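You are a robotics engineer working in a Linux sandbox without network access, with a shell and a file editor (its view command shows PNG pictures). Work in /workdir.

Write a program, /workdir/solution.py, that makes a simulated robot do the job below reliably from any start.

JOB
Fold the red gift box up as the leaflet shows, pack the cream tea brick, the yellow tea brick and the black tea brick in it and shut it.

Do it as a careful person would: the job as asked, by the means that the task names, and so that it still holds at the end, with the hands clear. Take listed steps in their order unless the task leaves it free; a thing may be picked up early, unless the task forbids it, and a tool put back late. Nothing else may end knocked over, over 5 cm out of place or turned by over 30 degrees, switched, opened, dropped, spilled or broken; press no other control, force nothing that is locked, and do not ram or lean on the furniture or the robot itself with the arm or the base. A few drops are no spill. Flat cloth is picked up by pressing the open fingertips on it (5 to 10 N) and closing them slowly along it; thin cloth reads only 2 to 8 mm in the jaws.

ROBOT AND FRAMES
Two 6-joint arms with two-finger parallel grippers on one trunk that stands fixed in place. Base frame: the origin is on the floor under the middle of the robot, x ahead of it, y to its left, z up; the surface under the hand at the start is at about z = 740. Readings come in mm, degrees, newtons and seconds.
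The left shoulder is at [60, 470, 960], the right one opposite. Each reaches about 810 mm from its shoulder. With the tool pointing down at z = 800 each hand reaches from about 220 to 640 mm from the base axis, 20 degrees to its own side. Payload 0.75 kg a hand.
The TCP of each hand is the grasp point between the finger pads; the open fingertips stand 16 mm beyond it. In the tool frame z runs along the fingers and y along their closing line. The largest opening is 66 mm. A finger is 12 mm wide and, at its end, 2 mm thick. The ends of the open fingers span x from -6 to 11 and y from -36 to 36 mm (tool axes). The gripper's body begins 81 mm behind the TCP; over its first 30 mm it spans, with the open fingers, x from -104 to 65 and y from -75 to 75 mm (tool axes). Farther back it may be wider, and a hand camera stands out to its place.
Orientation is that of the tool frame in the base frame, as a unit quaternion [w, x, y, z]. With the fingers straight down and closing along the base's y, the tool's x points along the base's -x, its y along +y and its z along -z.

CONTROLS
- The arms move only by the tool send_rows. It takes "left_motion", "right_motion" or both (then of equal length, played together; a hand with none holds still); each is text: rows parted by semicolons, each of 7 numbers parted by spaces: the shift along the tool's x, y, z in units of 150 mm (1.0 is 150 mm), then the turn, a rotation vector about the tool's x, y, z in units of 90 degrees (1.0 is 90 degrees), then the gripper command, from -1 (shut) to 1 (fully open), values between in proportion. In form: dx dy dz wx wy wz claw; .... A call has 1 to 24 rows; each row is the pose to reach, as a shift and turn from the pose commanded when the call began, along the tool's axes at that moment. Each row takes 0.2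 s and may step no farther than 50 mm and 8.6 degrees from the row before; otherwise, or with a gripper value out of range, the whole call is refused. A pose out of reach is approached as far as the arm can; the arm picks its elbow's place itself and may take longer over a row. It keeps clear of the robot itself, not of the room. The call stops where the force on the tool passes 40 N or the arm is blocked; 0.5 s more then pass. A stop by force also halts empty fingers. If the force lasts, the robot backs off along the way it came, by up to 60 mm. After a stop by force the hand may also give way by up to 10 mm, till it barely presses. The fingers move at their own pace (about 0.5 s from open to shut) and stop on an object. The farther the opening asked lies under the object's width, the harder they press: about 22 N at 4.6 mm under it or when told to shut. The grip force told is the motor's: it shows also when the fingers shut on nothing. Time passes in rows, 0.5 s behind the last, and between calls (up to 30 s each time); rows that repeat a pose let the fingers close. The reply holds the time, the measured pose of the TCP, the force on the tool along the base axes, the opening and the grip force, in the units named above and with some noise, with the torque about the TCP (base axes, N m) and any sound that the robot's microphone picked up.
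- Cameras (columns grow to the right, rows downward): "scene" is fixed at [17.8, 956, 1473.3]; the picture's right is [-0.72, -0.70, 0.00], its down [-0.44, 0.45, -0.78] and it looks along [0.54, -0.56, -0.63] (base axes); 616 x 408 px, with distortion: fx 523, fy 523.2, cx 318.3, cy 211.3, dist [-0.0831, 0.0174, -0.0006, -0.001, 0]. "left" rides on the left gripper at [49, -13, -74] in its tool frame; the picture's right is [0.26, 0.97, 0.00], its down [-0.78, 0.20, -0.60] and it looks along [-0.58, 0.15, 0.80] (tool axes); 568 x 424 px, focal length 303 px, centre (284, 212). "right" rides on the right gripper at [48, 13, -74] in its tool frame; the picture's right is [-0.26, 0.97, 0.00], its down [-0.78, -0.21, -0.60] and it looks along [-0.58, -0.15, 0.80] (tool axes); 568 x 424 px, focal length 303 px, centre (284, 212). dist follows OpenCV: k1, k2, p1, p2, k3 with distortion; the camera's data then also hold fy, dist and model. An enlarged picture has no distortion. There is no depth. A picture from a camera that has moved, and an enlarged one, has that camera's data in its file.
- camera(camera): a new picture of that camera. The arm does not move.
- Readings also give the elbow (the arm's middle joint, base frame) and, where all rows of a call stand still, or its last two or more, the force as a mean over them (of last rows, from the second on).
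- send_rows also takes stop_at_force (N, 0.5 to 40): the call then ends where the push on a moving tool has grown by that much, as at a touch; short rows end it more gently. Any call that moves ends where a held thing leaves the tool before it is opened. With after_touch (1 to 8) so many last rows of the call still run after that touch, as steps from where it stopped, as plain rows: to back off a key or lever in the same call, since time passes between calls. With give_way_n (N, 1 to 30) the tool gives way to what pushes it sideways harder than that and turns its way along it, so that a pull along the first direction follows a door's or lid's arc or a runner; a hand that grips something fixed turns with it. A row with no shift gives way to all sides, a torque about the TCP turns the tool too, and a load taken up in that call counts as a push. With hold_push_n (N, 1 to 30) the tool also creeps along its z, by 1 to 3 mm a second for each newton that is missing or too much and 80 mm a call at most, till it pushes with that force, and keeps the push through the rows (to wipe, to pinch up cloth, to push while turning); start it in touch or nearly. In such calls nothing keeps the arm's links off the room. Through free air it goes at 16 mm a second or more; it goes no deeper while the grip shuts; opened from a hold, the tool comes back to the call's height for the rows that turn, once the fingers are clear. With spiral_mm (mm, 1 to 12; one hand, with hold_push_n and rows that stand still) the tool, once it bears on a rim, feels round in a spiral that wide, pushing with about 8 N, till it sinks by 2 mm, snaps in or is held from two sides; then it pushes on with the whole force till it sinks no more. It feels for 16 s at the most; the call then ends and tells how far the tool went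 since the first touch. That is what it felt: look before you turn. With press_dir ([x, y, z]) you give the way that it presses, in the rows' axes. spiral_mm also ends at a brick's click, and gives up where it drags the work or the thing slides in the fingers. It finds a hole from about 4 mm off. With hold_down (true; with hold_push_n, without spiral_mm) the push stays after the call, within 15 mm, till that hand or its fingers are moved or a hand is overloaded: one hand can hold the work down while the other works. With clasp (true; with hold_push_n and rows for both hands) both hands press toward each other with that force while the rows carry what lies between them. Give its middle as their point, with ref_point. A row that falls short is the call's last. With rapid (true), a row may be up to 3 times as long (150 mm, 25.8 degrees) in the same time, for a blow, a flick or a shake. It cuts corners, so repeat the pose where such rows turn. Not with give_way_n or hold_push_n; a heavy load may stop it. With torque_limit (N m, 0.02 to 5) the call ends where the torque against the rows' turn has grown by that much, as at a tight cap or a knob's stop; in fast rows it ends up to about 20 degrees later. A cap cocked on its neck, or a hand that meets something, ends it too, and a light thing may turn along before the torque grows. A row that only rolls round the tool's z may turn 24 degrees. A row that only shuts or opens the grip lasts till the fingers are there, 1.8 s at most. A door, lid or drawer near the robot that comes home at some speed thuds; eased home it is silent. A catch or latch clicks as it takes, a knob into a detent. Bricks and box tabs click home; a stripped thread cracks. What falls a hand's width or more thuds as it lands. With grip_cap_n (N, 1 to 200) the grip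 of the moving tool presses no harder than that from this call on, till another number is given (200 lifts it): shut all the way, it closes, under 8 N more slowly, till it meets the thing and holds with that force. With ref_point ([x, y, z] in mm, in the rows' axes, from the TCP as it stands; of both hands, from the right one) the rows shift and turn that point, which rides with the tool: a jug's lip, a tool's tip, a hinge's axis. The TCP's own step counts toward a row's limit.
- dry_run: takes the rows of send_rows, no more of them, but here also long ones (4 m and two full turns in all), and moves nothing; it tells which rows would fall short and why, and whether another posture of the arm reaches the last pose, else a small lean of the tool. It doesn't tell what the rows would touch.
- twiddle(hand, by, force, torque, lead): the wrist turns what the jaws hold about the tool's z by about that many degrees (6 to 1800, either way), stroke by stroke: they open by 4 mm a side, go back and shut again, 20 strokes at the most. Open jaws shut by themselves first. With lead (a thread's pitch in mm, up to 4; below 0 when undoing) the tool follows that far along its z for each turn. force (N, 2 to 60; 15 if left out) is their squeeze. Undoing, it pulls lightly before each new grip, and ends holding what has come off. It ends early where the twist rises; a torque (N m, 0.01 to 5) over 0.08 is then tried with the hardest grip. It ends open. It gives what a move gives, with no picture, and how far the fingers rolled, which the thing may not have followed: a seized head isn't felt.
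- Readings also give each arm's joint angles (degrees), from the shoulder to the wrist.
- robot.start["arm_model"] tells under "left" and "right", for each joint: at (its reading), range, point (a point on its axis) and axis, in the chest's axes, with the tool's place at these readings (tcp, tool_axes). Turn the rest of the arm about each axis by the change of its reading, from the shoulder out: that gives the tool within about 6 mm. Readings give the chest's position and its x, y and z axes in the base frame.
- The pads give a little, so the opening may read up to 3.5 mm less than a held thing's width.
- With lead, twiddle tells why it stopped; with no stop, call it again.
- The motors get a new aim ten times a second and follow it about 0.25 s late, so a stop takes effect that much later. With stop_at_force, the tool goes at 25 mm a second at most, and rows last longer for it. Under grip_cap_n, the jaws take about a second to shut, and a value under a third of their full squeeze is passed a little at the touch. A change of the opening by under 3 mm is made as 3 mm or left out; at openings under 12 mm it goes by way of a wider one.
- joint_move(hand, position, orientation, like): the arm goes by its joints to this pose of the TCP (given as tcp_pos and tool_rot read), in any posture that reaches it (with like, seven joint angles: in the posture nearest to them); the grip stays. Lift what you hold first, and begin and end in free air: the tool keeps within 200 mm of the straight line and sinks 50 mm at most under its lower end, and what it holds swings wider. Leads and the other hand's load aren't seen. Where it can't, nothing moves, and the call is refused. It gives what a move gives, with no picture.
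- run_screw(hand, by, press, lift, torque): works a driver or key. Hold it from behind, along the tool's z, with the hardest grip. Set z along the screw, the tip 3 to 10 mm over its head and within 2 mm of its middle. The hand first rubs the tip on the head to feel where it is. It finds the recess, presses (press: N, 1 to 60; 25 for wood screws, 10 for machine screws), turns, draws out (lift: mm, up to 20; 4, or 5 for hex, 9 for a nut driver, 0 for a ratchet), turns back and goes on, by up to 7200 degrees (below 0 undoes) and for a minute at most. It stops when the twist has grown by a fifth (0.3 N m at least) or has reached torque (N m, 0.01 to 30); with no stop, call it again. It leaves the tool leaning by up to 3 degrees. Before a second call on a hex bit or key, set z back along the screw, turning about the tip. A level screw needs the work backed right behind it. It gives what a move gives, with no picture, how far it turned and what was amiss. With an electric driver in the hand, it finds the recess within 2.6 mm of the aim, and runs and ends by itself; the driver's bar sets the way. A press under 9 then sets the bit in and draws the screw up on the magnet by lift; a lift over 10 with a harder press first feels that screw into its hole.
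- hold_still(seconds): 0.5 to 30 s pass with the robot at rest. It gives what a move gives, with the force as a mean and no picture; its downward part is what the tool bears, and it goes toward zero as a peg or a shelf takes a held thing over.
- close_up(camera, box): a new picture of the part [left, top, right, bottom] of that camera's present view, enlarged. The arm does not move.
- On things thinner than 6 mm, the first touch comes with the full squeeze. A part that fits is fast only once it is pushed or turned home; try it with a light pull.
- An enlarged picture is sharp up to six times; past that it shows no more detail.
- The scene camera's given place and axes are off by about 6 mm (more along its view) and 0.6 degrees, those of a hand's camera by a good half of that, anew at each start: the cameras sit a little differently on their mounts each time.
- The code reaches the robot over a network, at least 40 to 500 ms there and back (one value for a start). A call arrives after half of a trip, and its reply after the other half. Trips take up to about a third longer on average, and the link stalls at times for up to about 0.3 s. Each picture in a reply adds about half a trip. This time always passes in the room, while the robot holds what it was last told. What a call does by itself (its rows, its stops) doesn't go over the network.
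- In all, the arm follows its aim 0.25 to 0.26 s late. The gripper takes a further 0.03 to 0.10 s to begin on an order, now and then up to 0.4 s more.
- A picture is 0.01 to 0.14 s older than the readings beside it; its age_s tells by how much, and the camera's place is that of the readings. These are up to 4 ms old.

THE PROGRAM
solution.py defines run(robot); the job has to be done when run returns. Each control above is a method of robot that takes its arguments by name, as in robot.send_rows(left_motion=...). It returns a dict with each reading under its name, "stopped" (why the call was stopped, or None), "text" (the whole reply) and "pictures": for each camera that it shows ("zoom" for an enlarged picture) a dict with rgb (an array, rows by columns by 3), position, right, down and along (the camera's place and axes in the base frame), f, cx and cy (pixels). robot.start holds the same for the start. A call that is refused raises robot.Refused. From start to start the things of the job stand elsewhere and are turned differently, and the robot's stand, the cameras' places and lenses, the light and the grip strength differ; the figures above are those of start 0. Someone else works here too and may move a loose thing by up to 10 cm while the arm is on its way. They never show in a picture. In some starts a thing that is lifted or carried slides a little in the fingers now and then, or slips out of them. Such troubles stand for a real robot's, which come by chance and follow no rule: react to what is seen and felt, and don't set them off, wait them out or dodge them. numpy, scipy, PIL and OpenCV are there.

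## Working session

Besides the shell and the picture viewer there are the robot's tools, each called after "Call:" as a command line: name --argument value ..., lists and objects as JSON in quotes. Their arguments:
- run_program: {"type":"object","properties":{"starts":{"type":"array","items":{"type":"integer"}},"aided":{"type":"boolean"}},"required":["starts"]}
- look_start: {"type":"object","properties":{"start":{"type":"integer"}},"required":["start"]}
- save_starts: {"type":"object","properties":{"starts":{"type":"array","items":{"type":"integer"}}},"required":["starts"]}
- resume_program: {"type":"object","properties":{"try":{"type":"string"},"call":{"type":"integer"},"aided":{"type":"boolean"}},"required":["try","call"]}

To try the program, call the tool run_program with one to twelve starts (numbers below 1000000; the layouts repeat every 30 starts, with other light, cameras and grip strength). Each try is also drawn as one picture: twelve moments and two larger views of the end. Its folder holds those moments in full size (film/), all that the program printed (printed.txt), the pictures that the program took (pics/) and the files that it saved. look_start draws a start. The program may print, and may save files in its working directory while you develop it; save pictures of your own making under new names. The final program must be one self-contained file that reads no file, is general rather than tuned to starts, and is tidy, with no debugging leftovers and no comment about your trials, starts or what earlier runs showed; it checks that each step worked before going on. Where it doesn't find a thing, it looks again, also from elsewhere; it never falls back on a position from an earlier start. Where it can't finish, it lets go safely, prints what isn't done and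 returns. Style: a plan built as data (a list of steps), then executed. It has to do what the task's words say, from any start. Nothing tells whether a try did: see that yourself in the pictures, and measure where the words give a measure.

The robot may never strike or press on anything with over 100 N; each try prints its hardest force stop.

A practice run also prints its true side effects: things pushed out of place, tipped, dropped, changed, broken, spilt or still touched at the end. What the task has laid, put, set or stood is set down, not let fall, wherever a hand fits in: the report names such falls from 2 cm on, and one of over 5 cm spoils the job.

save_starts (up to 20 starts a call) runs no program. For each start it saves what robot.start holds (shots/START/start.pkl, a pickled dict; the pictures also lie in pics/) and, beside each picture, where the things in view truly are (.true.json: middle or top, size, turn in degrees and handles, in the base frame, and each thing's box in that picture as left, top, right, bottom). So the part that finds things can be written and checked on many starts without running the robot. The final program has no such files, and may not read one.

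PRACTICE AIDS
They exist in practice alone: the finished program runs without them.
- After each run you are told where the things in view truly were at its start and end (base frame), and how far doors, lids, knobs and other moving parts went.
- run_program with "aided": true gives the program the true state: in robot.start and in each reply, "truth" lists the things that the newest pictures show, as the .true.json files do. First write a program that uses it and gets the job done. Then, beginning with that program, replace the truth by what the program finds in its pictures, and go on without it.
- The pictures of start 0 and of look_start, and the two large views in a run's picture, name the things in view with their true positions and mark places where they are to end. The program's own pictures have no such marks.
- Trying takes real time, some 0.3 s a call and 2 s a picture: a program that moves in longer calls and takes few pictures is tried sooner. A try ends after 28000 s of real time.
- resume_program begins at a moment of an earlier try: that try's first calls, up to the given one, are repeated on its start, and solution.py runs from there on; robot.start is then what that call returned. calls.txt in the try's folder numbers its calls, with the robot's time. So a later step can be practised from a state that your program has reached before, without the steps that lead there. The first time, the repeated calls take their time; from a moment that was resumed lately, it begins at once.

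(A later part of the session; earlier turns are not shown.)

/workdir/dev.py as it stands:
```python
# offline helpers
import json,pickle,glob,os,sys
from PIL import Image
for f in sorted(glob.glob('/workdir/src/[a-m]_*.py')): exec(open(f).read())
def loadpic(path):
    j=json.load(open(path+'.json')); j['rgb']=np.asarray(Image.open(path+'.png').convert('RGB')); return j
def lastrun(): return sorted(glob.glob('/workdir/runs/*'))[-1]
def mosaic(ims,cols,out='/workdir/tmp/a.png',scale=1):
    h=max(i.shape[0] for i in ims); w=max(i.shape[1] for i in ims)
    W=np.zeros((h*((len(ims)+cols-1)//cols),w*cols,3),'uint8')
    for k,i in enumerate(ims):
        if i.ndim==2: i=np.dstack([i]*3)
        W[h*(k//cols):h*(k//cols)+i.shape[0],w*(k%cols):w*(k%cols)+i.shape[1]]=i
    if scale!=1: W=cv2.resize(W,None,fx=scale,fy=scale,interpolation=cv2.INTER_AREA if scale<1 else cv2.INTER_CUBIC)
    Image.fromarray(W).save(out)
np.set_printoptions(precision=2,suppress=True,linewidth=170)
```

```bash
cd /workdir && sed -n 1030,1630p solution.py
```

```text
        R = R @ spin(2, roll) @ spin(1, 23)
        T = pose(R, eye - R @ camera_mount(arm.hand)[:3, 3])
        if arm.room(T) > 5:
            return T
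    raise Trouble(f"the {arm.hand} hand cannot look at {np.round(target)}")


def face(rig, hand, target, *view):
    """Turns a hand's camera on a target, or on a point beyond it if the robot itself is in the way."""
    arm = rig.arms[hand]
    for beyond in (0, 50, 100, 150):
        T = viewpoint(arm, target + beyond * heading(bearing(target - arm.chain.shoulder)), *view)
        if rig.allows(hand, [Way(T, FULL_OPENING)]):
            return rig.swing(hand, T, FULL_OPENING)
    raise Trouble(f"the robot is in the way of a look at {np.round(target)}")


def stow(rig, hand):
    """Takes a hand out of the other's way."""
    rig.swing(hand, pose(axes(-UP, V), (340, -SIGN[hand] * 420, TABLE + 270)), FULL_OPENING)


def take(rig, name):
    """A picture in which the arms, their stand and the bricks are marked as hiding what is behind them."""
    reply = rig.robot.camera(camera=name)
    rig.listen(reply)
    view = View(name, reply["pictures"][name])
    hulls = [part for hand, arm in rig.arms.items() for part in arm.hulls()[:2 if hand == name else None]]
    view.hide(rig.belief.camera(view)[0], hulls + [STAND])
    return view


def take_of_box(rig, name):
    view = take(rig, name)
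    view.hide(rig.belief.camera(view)[0], [apply(T, block((-23, 23), (-39, 39), (0, 19))) for T in rig.bricks.values()], 2)
    return view


def fit_box(belief, views, reaches):
    """Takes in pictures of the box if they agree with the model; returns by how many rim points they speak for it."""
    before = belief.state
    met, tried = belief.see_box(views, reaches)
    vote = met - 1.5 * (tried - met)
    if vote < ENOUGH:
        belief.state = before
    return vote


def seek_box(belief, views, near, radius):
    """Looks for the box anywhere round a point of the table."""
    before, fits = belief.state, []
    guesses = [T for view in views for T in search_box(view, belief.camera(view)[0], belief.angles, near, radius)]
    for guess in guesses:
        belief.set_box(guess, 12, 5)
        fits.append((fit_box(belief, views, USUAL), belief.state))
        belief.state = before
    vote, state = max(fits, key=lambda fit: fit[0])
    if vote > 3 * ENOUGH:
        belief.state = state
    return vote > 3 * ENOUGH


def find_box(rig):
    """Looks with the fixed camera, then with the arms out of its way, then with the hands' cameras."""
    belief, middle = rig.belief, np.array([420, 150, rig.belief.table])
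    if seek_box(belief, [take_of_box(rig, "scene")], middle, 300):
        return
    for hand in HANDS:
        stow(rig, hand)
    if seek_box(belief, [take_of_box(rig, "scene")], middle, 300):
        return
    for hand, y in (("left", 220), ("left", 60), ("right", 0), ("left", 350), ("right", -220)):
        spot = np.array([430, y, belief.table])
        face(rig, hand, spot, 380, 25)
        found = seek_box(belief, [take_of_box(rig, hand)], spot, 200)
        stow(rig, hand)
        if found:
            return
    raise Trouble("the red box is nowhere in sight")


def calibrate(rig, reaches=USUAL):
    """Each hand in turn looks at the blank in several postures, which shows the errors of its joints."""
    belief = rig.belief
    for hand in HANDS:
        stow(rig, hand)
    for hand in HANDS:
        good = 0
        for view in CALIBRATION:
            face(rig, hand, apply(belief.box, MIDDLE), *view)
            good += fit_box(belief, [take_of_box(rig, hand)], reaches) >= ENOUGH
        stow(rig, hand)
        if good < len(CALIBRATION) - 1:
            raise Trouble(f"the pictures of the {hand} hand do not agree")


def get_bearings(rig):
    """From no knowledge: finds how the cameras sit, where the blank lies and how the arms err."""
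    rig.belief.forget()
    for hand in HANDS:
        rig.belief.see_fingers(View(hand, rig.robot.start["pictures"][hand]))
    find_box(rig)
    calibrate(rig, WIDE)


def discord(belief, view):
    """The share of a picture that is red where the box is not, or the other way round."""
    camera = inv(belief.box) @ belief.camera(view)[0]
    pixels = np.stack(np.meshgrid(np.arange(6.0, view.width, 12), np.arange(6.0, view.height, 12)), -1)
    rays = np.c_[((pixels - view.centre) / view.f).reshape(-1, 2), np.ones(pixels.size // 2)] @ camera[:3, :3].T
    red = cast(panel_poses(belief.angles), camera[:3, 3], rays)[2].reshape(pixels.shape[:2])
    return np.mean((red != (view.sample(view.redness, pixels) > RED)) & view.shows(pixels))


def look(rig, hand):
    """A last look from close by, which takes out what is left of the arm's error there."""
    belief, view = rig.belief, take_of_box(rig, hand)
    belief.loosen(hand + " joints", 0.1)
    belief.loosen("box", [1, 1, 0.4, 0, 0, 0])
    belief.loosen_folds(1)
    if fit_box(belief, [view], USUAL[1:]) < ENOUGH and discord(belief, view) > 0.05:
        raise Trouble("the box is not as it was last seen")


def agreement(belief, views, angles):
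    """How well the box with these fold angles explains the pictures: each panel's score, and its count of rim points."""
    matches = [match_rim(view, inv(belief.box) @ belief.camera(view)[0], angles, 3) for view in views]
    match = Match(*map(np.concatenate, zip(*matches)))
    counts = match.broad | ~RIM_SLIT[match.index]
    scores = counts * (match.found * np.exp(-0.2 * match.offset ** 2) - 0.4)
    return [np.bincount(RIM_OWNER[match.index], weights, len(PANELS)) for weights in (scores, counts)]


def misfits(belief, views, angles):
    """The folds whose panels are not where these angles put them."""
    return [name for name, score, count in zip(PANELS, *agreement(belief, views, angles))
            if name in belief.free and score < 0.15 * count - 1.5]


def scan(belief, views, angles, folds):
    """These angles, with these folds and all that do not fit set in turn to where they explain the pictures best."""
    def merit(fold, angle):
        return agreement(belief, views, {**angles, fold: angle})[0].sum() + 8 * (angle == angles[fold])

    angles, todo = dict(angles), set(folds)
    for _ in range(3):
        was, todo = dict(angles), todo | set(misfits(belief, views, angles))
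        for fold in (fold for fold in FOLDS if fold in todo):
            angles[fold] = max([angles[fold], *range(-24 * ("ear" in fold), 125, 3)], key=partial(merit, fold))
        if angles == was:
            break
        todo = set()
    return angles


def rough_scan(belief, views, folds):
    """The angles of these folds, sought two at a time, at which the box's shape covers the red of the pictures best."""
    sights = [(view, inv(belief.camera(view)[0]) @ belief.box,
               np.where(view.hidden, 0, np.where(view.redness > RED, 1, -1))[::4, ::4]) for view in views]

    def coverage(angles):
        rings, score = outlines(angles), 0
        for view, to_camera, votes in sights:
            shape = np.zeros(votes.shape, np.uint8)
            for ring in rings:
                cv2.fillPoly(shape, [np.int32(view.project(apply(to_camera, ring)) * 4)], 1, shift=4)
            score += votes[shape > 0].sum()
        return score

    angles, folds = belief.angles, list(folds)
    for pair in [folds[k:k + 2] for k in range(max(len(folds) - 1, 1))]:
        options = [{**angles, **dict(zip(pair, values))} for values in product(range(0, 121, 6), repeat=len(pair))]
        angles = max(options, key=coverage)
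    return {fold: angles[fold] for fold in folds}


def refind(belief, views, folds):
    """Fits the box to pictures: as expected, as last seen or with these folds at other angles; here or at another place."""
    before = belief.state
    guesses = [dict, lambda: {fold: angle for fold, angle in belief.surveyed.items() if abs(angle - belief.angles[fold]) > 5}]
    for moved_away, guess in product((False, True), guesses + [partial(rough_scan, belief, views, folds)] * bool(folds)):
        belief.expect(guess(), 6)
        if seek_box(belief, views, belief.box[:3, 3], 160) if moved_away else fit_box(belief, views, USUAL) > 3 * ENOUGH:
            return True
        belief.state = before
    return False


def tour(rig, folds):
    """Each hand takes a picture of the whole box and one from higher up of these panels."""
    belief, views = rig.belief, []
    rings = [ring for name, ring in zip(PANELS, outlines(belief.angles)) if name in folds] or [[MIDDLE]]
    for hand in HANDS:
        stow(rig, OTHER[hand])
        belief.loosen(hand + " joints", 0.05)
        for target, far, tilt in ((np.vstack(rings).mean(0), 340, 22), (MIDDLE + 15 * UP, 450, 40)):
            face(rig, hand, apply(belief.box, target), far, tilt)
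            views.append(take_of_box(rig, hand))
    return views


def read_box(belief, views, folds):
    """Fits the box and its fold angles to pictures, starting from what is expected and from what was last seen."""
    belief.loosen("box", [6, 6, 2, 0, 0, 0])
    belief.loosen_folds(3)
    before, fits, folds = belief.state, [], [fold for fold in folds if fold in belief.free]
    if not refind(belief, views, folds):
        return False
    box = belief.box
    for start in (belief.angles, belief.surveyed):
        angles = scan(belief, views, start, folds)
        belief.state = before
        belief.set_box(box, 2, 1)
        belief.expect({fold: angles[fold] for fold in belief.free
                       if fold in folds or bent(angles, fold) or bent(belief.angles, fold)}, 3)
        belief.see_box(views, CLOSE)
        fits.append((agreement(belief, views, belief.angles)[0].sum(), belief.state))
        if not misfits(belief, views, belief.angles):
            break
    belief.state = max(fits, key=lambda fit: fit[0])[1]
    belief.surveyed = belief.angles
    return True


def survey(rig, folds=()):
    """Both hands step back and look at the box; these folds are sought over their whole range."""
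    if not read_box(rig.belief, tour(rig, folds), folds):
        find_box(rig)
        if not read_box(rig.belief, tour(rig, folds), folds):
            raise Trouble("the box does not look as it should")


def spot(rig, plane, radius):
    """Notes where the right hand's camera sees bricks on a plane; returns their colours."""
    view = take(rig, "right")
    found = spot_bricks(view, rig.belief.camera(view)[0], plane, radius)
    rig.bricks.update(found)
    return set(found)


def look_over(rig, middle, far=320):
    stow(rig, "left")
    face(rig, "right", middle, far, 18)
    return spot(rig, shift(middle), 0.7 * far)


def find_brick(rig, colour):
    """Where a brick lies; if that is not known, the right hand looks over the table from place to place."""
    for far, (x, y) in product((320, 240), SEARCH_SPOTS):
        try:
            if colour in rig.bricks or colour in look_over(rig, np.array([x, y, rig.belief.table]), far):
                return rig.bricks[colour]
        except Trouble as trouble:
            print(f"looking for the {colour} brick: {trouble}")
    raise Trouble(f"the {colour} brick is nowhere in sight")


# ---------------------------------------------------------------- handling the box

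HALF_TURN = about(TIP, UP, 180)
HAND_CORNERS = np.vstack(HAND_BLOCKS)
# The table and the robot's stand; and the table's far side, with a carton to the right and the leaflet to the left.
KEEP_OUT = np.array([[(-900, -900, 0), (900, 900, TABLE)], [(-900, -900, 0), (180, 900, TABLE + 95)]])
FAR_SIDE = np.array([[(622, -900, 0), (900, -35, TABLE + 150)], [(610, 140, 0), (900, 900, TABLE + 265)],
                     [(565, 260, 0), (900, 900, TABLE + 265)]])
TRUNK = np.array([[(-900, -900, 0), (175, 900, TABLE + 195)]])      # the robot keeps the hand's rail and camera out of it
HUB = np.array([372.0, 5.0, 0.0])               # the blank's middle goes here to be turned, short of the table's far side
NEAREST = 280.0                                 # a hand that reaches down to the table keeps this far from the robot

# Where closed fingertips press the box down; the hand leans toward a heading and is rolled about its axis.
Hold = namedtuple("Hold", "spot toward lean roll force")


def leaning(toward, lean, roll=0.0):
    """Axes of a hand that leans toward a heading; with no roll its fingers close along that heading."""
    return rot(heading(toward + 90), lean) @ axes(-UP, heading(toward + roll))


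def tip_at(R, point, opening=0.0):
    """The pose with the fingertip on the tool's +y side at a point."""
    return pose(R, point - R @ (TIP + opening / 2 * V))


def straddle(toward, lean, point, opening, push=NO_PUSH):
    """A leaning hand with its lower fingertip at a point."""
    return Way(tip_at(leaning(toward, lean), point, opening), opening, np.array(push, float))


def on_panel(name, angles, point):
    """Where a point of the flat blank comes to lie, kept off the table, and the way that its panel folds there."""
    T = panel_poses(angles)[name]
    return np.maximum(apply(T, point), [-np.inf, -np.inf, 1.5]), T[:3, 2]


def moved(way, by):
    return way._replace(pose=shift(by) @ way.pose)


def backed(way, by):
    return Way(way.pose @ shift(-by * UP), way.opening)


def space(T, free=0.0):
    """How far the hand's body keeps from the table, the robot itself and the far side, which is free up to some x."""
    corners, far_side = apply(T, HAND_CORNERS)[:, None], np.maximum(FAR_SIDE, (free, -900, 0))
    return min(np.maximum(boxes[:, 0] - points, points - boxes[:, 1]).max(2).min()
               for points, boxes in ((corners, KEEP_OUT), (corners[:16], TRUNK), (corners, far_side)))


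def easiest_first(options):
    """The second parts of pairs whose first part is their effort."""
    return [option for _, option in sorted(options, key=lambda pair: pair[0])]


def handy(rig, hand, ways):
    """These ways of the box frame or the same with the tool half turned, whichever suits the joints and the room."""
    arm = rig.arms[hand]

    def ease(option):
        poses = [rig.belief.box @ way.pose for way in option]
        rolls = [arm.chain.inverse(T)[0][5] for T in poses]
        return min(20, *map(arm.room, poses), *map(space, poses)) - np.abs(rolls).max() / 20 - 50 * (np.ptp(rolls) > 270)

    return max((ways, [way._replace(pose=way.pose @ HALF_TURN) for way in ways]), key=ease)


def within_reach(arm, T, room):
    """A pose, leaning toward the shoulder as far as the joints need to have this much room."""
    for _ in range(10):
        if arm.room(T) > room:
            break
        T = about(apply(T, TIP), np.cross(UP, arm.chain.shoulder - T[:3, 3]), 2) @ T
    return T


def raised(rig, hand, T, least=100):
    """A pose lifted clear of the box."""
    level = rig.belief.table + max(np.vstack(outlines(rig.belief.angles))[:, 2].max() + 55, least)
    return within_reach(rig.arms[hand], shift(max(level - apply(T, TIP)[2], 0) * UP) @ T, 3)


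def rise(rig, hand, least=100):
    arm = rig.arms[hand]
    T = raised(rig, hand, arm.goal, least)
    if T[2, 3] > arm.goal[2, 3] + 2:
        rig.go(hand, [Way(T)], speed=25)


def travel(rig, hand, way):
    """Up, over the box and down to a way of the base frame."""
    rise(rig, hand)
    rig.swing(hand, raised(rig, hand, way.pose), way.opening)
    rig.go(hand, [Way(way.pose)], speed=18)


def can_travel(rig, hand, ways):
    return rig.allows(hand, [ways[0]._replace(pose=raised(rig, hand, ways[0].pose))] + ways)


def approach(rig, hand, way):
    """Goes to a way of the box frame that is just short of the work, and looks."""
    travel(rig, hand, placed(rig.belief.box, [way])[0])
    look(rig, hand)


def withdraw(rig, hand, by=40):
    """Backs off along the fingers."""
    arm = rig.arms[hand]
    arm.pressing = 0.0
    rig.go(hand, [Way(within_reach(arm, arm.goal @ shift(-by * UP), -1))], speed=16)


def hold(rig, hand, how):
    """Presses the box to the table; the force reading, friction and all, is kept well under the robot's limit."""
    arm, way = rig.arms[hand], Way(tip_at(leaning(how.toward, how.lean, how.roll), how.spot), 0)
    approach(rig, hand, moved(way, 14 * UP))
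    rig.work(hand, [way._replace(push=-share * how.force * UP) for share in (0.35, 0.7)])
    arm.pressing = float(np.clip(0.7 * how.force + 0.8 * (30 - arm.force), 10, how.force))


def short_of(rig, hand, way):
    """From where the fingertips are to where a way of the box frame wants them."""
    return apply(way.pose, TIP) - apply(inv(rig.belief.box), rig.arms[hand].tip)


def slide_in(rig, hand, start, end, above=1.6):
    """Feels for the table with a fingertip, then slides that just above it, where it cannot dig in; returns its level.

    The joints' friction lifts or lowers the tip as it sets out, which is made good over the first few mm.
    """
    rig.work(hand, [start._replace(push=-3 * UP)])
    level, more = np.clip(-short_of(rig, hand, start)[2], -2.5, 2.5), 0.0
    start, run = moved(Way(start.pose), (level + above) * UP), (end.pose - start.pose)[:3, 3]
    for stage in ([0, 3], [6.5], [np.inf]):
        ways = [moved(start, limited(run, mm)) for mm in stage]
        rig.work(hand, [moved(way, more * UP) for way in ways], speed=6)
        more = np.clip(more + 0.7 * short_of(rig, hand, ways[-1])[2], -2.4, 1.8)
    return level


def pinch(rig, hand, way, widths, cap=NO_CAP):
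    """Shuts the fingers at a way of the box frame and checks what they hold."""
    rig.work(hand, [way._replace(opening=0)] * 2, cap=cap)
    check_grip(rig, hand, widths)


def check_grip(rig, hand, widths):
    if not widths[0] < rig.arms[hand].width < widths[1]:
        raise Trouble(f"the {hand} hand does not hold what it should (opening {rig.arms[hand].width:.0f} mm)")


def release(rig, hand, opening):
    rig.go(hand, [Way(rig.arms[hand].goal, opening)] * 2, cap=NO_CAP)
    withdraw(rig, hand)


def follow(rig, hand, ways, chunk=3, within=3.0, tries=2, extra=NO_PUSH):
    """Follows ways of the box frame against a load: what the fingertips lag behind is added to the push."""
    arm, ways = rig.arms[hand], placed(rig.belief.box, ways)
    for first in range(0, len(ways), chunk):
        part = ways[first:first + chunk]
        for _ in range(tries):
            pushed = [way._replace(push=limited(way.push + extra, 22)) for way in part]
            rig.go(hand, pushed)
            lag = apply(part[-1].pose, TIP) - arm.tip
            extra = pushed[-1].push - part[-1].push + 0.7 * arm.stiffness() @ lag
            if np.linalg.norm(lag) < within:
                break
            part = part[-1:]
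    return extra


WALL_WIDTHS, EAR_WIDTHS, EAR_OPENING = (0.6, 9), (36, 40), 40.4


def edge_grip(angles, name, v):
    """Fingers over the top edge of a raised side or ear."""
    s = np.sign(PANELS[name].pivot[0])
    return panel_poses(angles)[name] @ tip_at(axes(-s * U, UP), np.array([s * 127.2, v, MID]))


def pinch_edge(rig, hand, grip):
    approach(rig, hand, Way(shift(34 * UP) @ grip, 26))
    rig.work(hand, [Way(grip)])
    pinch(rig, hand, Way(grip), WALL_WIDTHS)


def ear_grip(side, lean):
    """Fingertips on the table at both edges of a flat back ear."""
    return tip_at(leaning(90, lean, 90), np.array([SIGN[side] * 124.2, 78, 5 * abs(np.sin(np.radians(lean)))]))


def tipped(grip, tilt):
    """A grip on an ear, with the hand leaning outward about its outer fingertip."""
    tip = apply(grip, TIP)
    return about(tip + np.sign(tip[0]) * EAR_OPENING / 2 * U, np.sign(tip[0]) * V, tilt) @ grip


def pinch_ear(rig, hand, grip):
    """The outer fingertip nudges the ear's edge, which puts the inner one over the slit beside the ear; that is then tipped in.

    Returns the height at which the table was felt.
    """
    def way(tilt, out, up=0.0, push=0.0):
        return Way(shift(np.sign(apply(grip, TIP)[0]) * out * U + up * UP) @ tipped(grip, tilt), None, -push * UP)

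    asked = EAR_OPENING
    approach(rig, hand, way(7, 11, 20)._replace(opening=asked + 8))
    for _ in range(4):
        rig.work(hand, [way(7, 11, 8)._replace(opening=asked + more) for more in (8, 8, 0, 0)], cap=NO_CAP)
        miss = EAR_OPENING - rig.arms[hand].width
        if abs(miss) < 0.45:
            break
        asked += 0.6 * miss
    level = slide_in(rig, hand, way(7, 11), way(7, -2), 0.8)
    rig.work(hand, [way(tilt, tilt / 3 - 4.5, level + tilt / 10, 4 * (tilt < 1)) for tilt in (5.5, 4, 3, 2, 1, 0, -0.5)])
    pinch(rig, hand, way(0, -4.5, level, 3), EAR_WIDTHS, cap=18)
    rig.belief.nudge_box(-short_of(rig, hand, Way(grip))[0] * U)
    return level


def on_hub(yaw, level):
    """The blank on the hub, or so far beyond it that a hand still gets at the nearer back ear."""
    box = flat(*HUB[:2], yaw, level) @ shift(-MIDDLE)
    return shift(max(NEAREST + 8 - min((box @ ear_grip(side, 0))[0, 3] for side in HANDS), 0) * U) @ box


def box_path(start, goal):
    """Poses in small steps from start to goal; a large turn is made on the hub."""
    turn = wrap(yaw_of(goal) - yaw_of(start))
    turns = np.linspace(0, turn, int(abs(turn) / 4) + 2) if abs(turn) > 20 else []
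    path = [start]
    for station in [on_hub(yaw_of(start) + part, goal[2, 3]) for part in turns] + [goal]:
        count = pieces(path[-1], station, 12, 4)
        path += [blend(path[-1], station, s) for s in np.arange(1, count + 1) / count]
    return path


def handles(angles):
    """Grips to move the box by, the upright ones first: a side's wall once it stands, else its flat back ear."""
    for lean in (0, 12, -12, 22, -22) if angles["back"] < 15 else (0, -12, -22):
        for side in HANDS:
            stands = angles[side + " side"] > 60
            wall = edge_grip(angles, side + " side", 0)
            grip = about(apply(wall, TIP), -U, lean) @ wall if stands else ear_grip(side, lean)
            if stands or angles[side + " side"] < 20:
                yield from ((stands, T) for T in (grip, grip @ HALF_TURN))


def range_of(arm, path, grip, stands):
    """Through how many poses of the box's path an arm can keep this grip."""
    roll = None
    if not stands and arm.room(path[0] @ shift(20 * UP) @ tipped(grip, 7)) < 2:
        return 0
    for k, box in enumerate(path):
        T = box @ grip
        was, roll = roll, arm.chain.inverse(T)[0][5]
        if arm.room(T) < 4 or T[0, 3] < NEAREST - 20 * stands or space(T) < 15 or was is not None and abs(roll - was) > 90:
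            return k
    return len(path)


def is_at(box, place, mm=15, degrees=5):
    away = np.linalg.norm(apply(box, MIDDLE)[:2] - apply(place, MIDDLE)[:2])
    return away < mm and abs(wrap(yaw_of(box) - yaw_of(place))) < degrees


def bring(rig, place):
    """Slides and turns the box to a place, in as many pulls as the arms' reach calls for."""
    belief = rig.belief
    for _ in range(8):
        if is_at(belief.box, place):
            return
        path = box_path(belief.box, shift(belief.table * UP) @ place)
        options = [(range_of(arm, path, grip, stands), hand, stands, grip)
                   for stands, grip in handles(belief.angles) for hand, arm in rig.arms.items()]
        count, hand, stands, grip = max(options, key=lambda option: option[0], default=(0, None, None, None))
        to_hub = (on_hub(yaw_of(belief.box), belief.table) - belief.box)[:3, 3]
        if count < min(4 if np.linalg.norm(to_hub) < 30 else 12, len(path)):
            draw_near(rig, apply(belief.box, MID * UP), limited(to_hub, 130))
        else:
            stow(rig, OTHER[hand])
            (pinch_edge if stands else pinch_ear)(rig, hand, grip)
            path, lift = [belief.box] + path[1:count], shift((3 if stands else 7) * UP)
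            rig.go(hand, [Way(lift @ box @ grip) for box in path] + [Way(shift(UP) @ path[-1] @ grip)], speed=16)
            belief.set_box(path[-1], 3, 2)
            release(rig, hand, rig.arms[hand].width + (16 if stands else 4))
            rise(rig, hand)
        survey(rig)
    raise Trouble("the box does not come to its place")


def drags(arm, point, by):
    """Ways for closed fingertips to press on a point and drag it along, the easiest first."""
    options = []
    for veer, lean, roll in product(range(0, 360, 30), range(4, 61, 7), range(0, 360, 45)):
        T = tip_at(leaning(bearing(arm.chain.shoulder - point) + veer, lean, roll), point)
        poses = [shift(step) @ T for step in (20 * UP, 0 * UP, by)]
        room, clear = min(map(arm.room, poses)), min(space(T, point[0] + 25) for T in poses)
        if room > 0 and clear > 5:
            ways = [Way(shift(12 * UP) @ T, 0), Way(T, 0, -8 * UP), Way(T, 0, -15 * UP),
                    Way(shift(by) @ T, 0, -15 * UP + 6 * unit(by))]
            options.append((lean / 20 + abs(arm.chain.inverse(T)[0][5]) / 180 - min(room, 6) - min(clear, 40) / 8, ways))
    return easiest_first(options)


def draw_near(rig, point, by):
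    """Drags a thing that no grip reaches by a point of its top."""
    for hand in sorted(HANDS, key=lambda name: np.linalg.norm(point - rig.arms[name].chain.shoulder)):
        stow(rig, OTHER[hand])
        rise(rig, hand)
        for ways in drags(rig.arms[hand], point, by)[:40]:
            if can_travel(rig, hand, ways):
                travel(rig, hand, ways[0])
                rig.go(hand, ways[1:])
                withdraw(rig, hand)
                return rise(rig, hand)
    raise Trouble(f"no hand reaches {np.round(point)}")


# ---------------------------------------------------------------- folding

def mirrored(how, side):
    """A hold that is given for work on the right side, for work on either."""
    u, v, z = how.spot
    return how if side == "right" else Hold((-u, v, z), 180 - how.toward, how.lean, 180 - how.roll, how.force)


def part(rig, hand):
    """Ends a piece of work: the holding hand lets go and both rise."""
    if rig.arms[OTHER[hand]].pressing:
        withdraw(rig, OTHER[hand], 60)
    for name in (hand, OTHER[hand]):
        rise(rig, name)


def gape(angles, name, point):
    return on_panel(name, angles, point)[0][2]


def start_side(rig, side):
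```

```bash
cd /workdir && ls runs/112_start46 && ls runs/112_start46/pics | wc -l && ls runs/112_start46/pics | tail -5 && cat runs/112_start46/printed.txt && sed -n 1,12p runs/112_start46/calls.txt | cut -c1-250; cat tmp/m1.py; cat t.sh
```

```text
calls.txt
film
film.png
pics
printed.txt
solution.py
438
980_right.png
996_left.json
996_left.png
999_left.json
999_left.png
lay the first brick aside: the right hand does not hold what it should (opening 0 mm)
pack the cream brick: the right hand does not hold what it should (opening 0 mm)
pack the yellow brick: the right hand does not hold what it should (opening 0 mm)
The box is folded, packed and shut.
1 0.2 s camera
2 1.6 s joint_move
3 4.7 s send_rows
4 5.7 s joint_move
5 8.2 s send_rows
6 8.6 s dry_run
7 11.2 s send_rows
8 11.5 s camera
9 12.1 s dry_run
10 15.3 s send_rows
11 15.6 s camera
12 16.1 s dry_run
from dev import *
d=sorted(glob.glob('/workdir/runs/'+sys.argv[1].replace('.','_start')+'*'))[0]
ims=[]
for n in sys.argv[2:]:
    for f in sorted(glob.glob(d+'/pics/%s_*.png'%n)):
        im=np.asarray(Image.open(f).convert('RGB')).copy(); cv2.putText(im,os.path.basename(f),(4,18),0,.6,(255,255,0),2); ims.append(im)
mosaic(ims,min(len(ims),2 if len(ims)<5 else 3),scale=1 if len(ims)<5 else .8)
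#!/bin/bash
cd /workdir; PYTHONPATH=/workdir:$PYTHONPATH python3 "$@"
```

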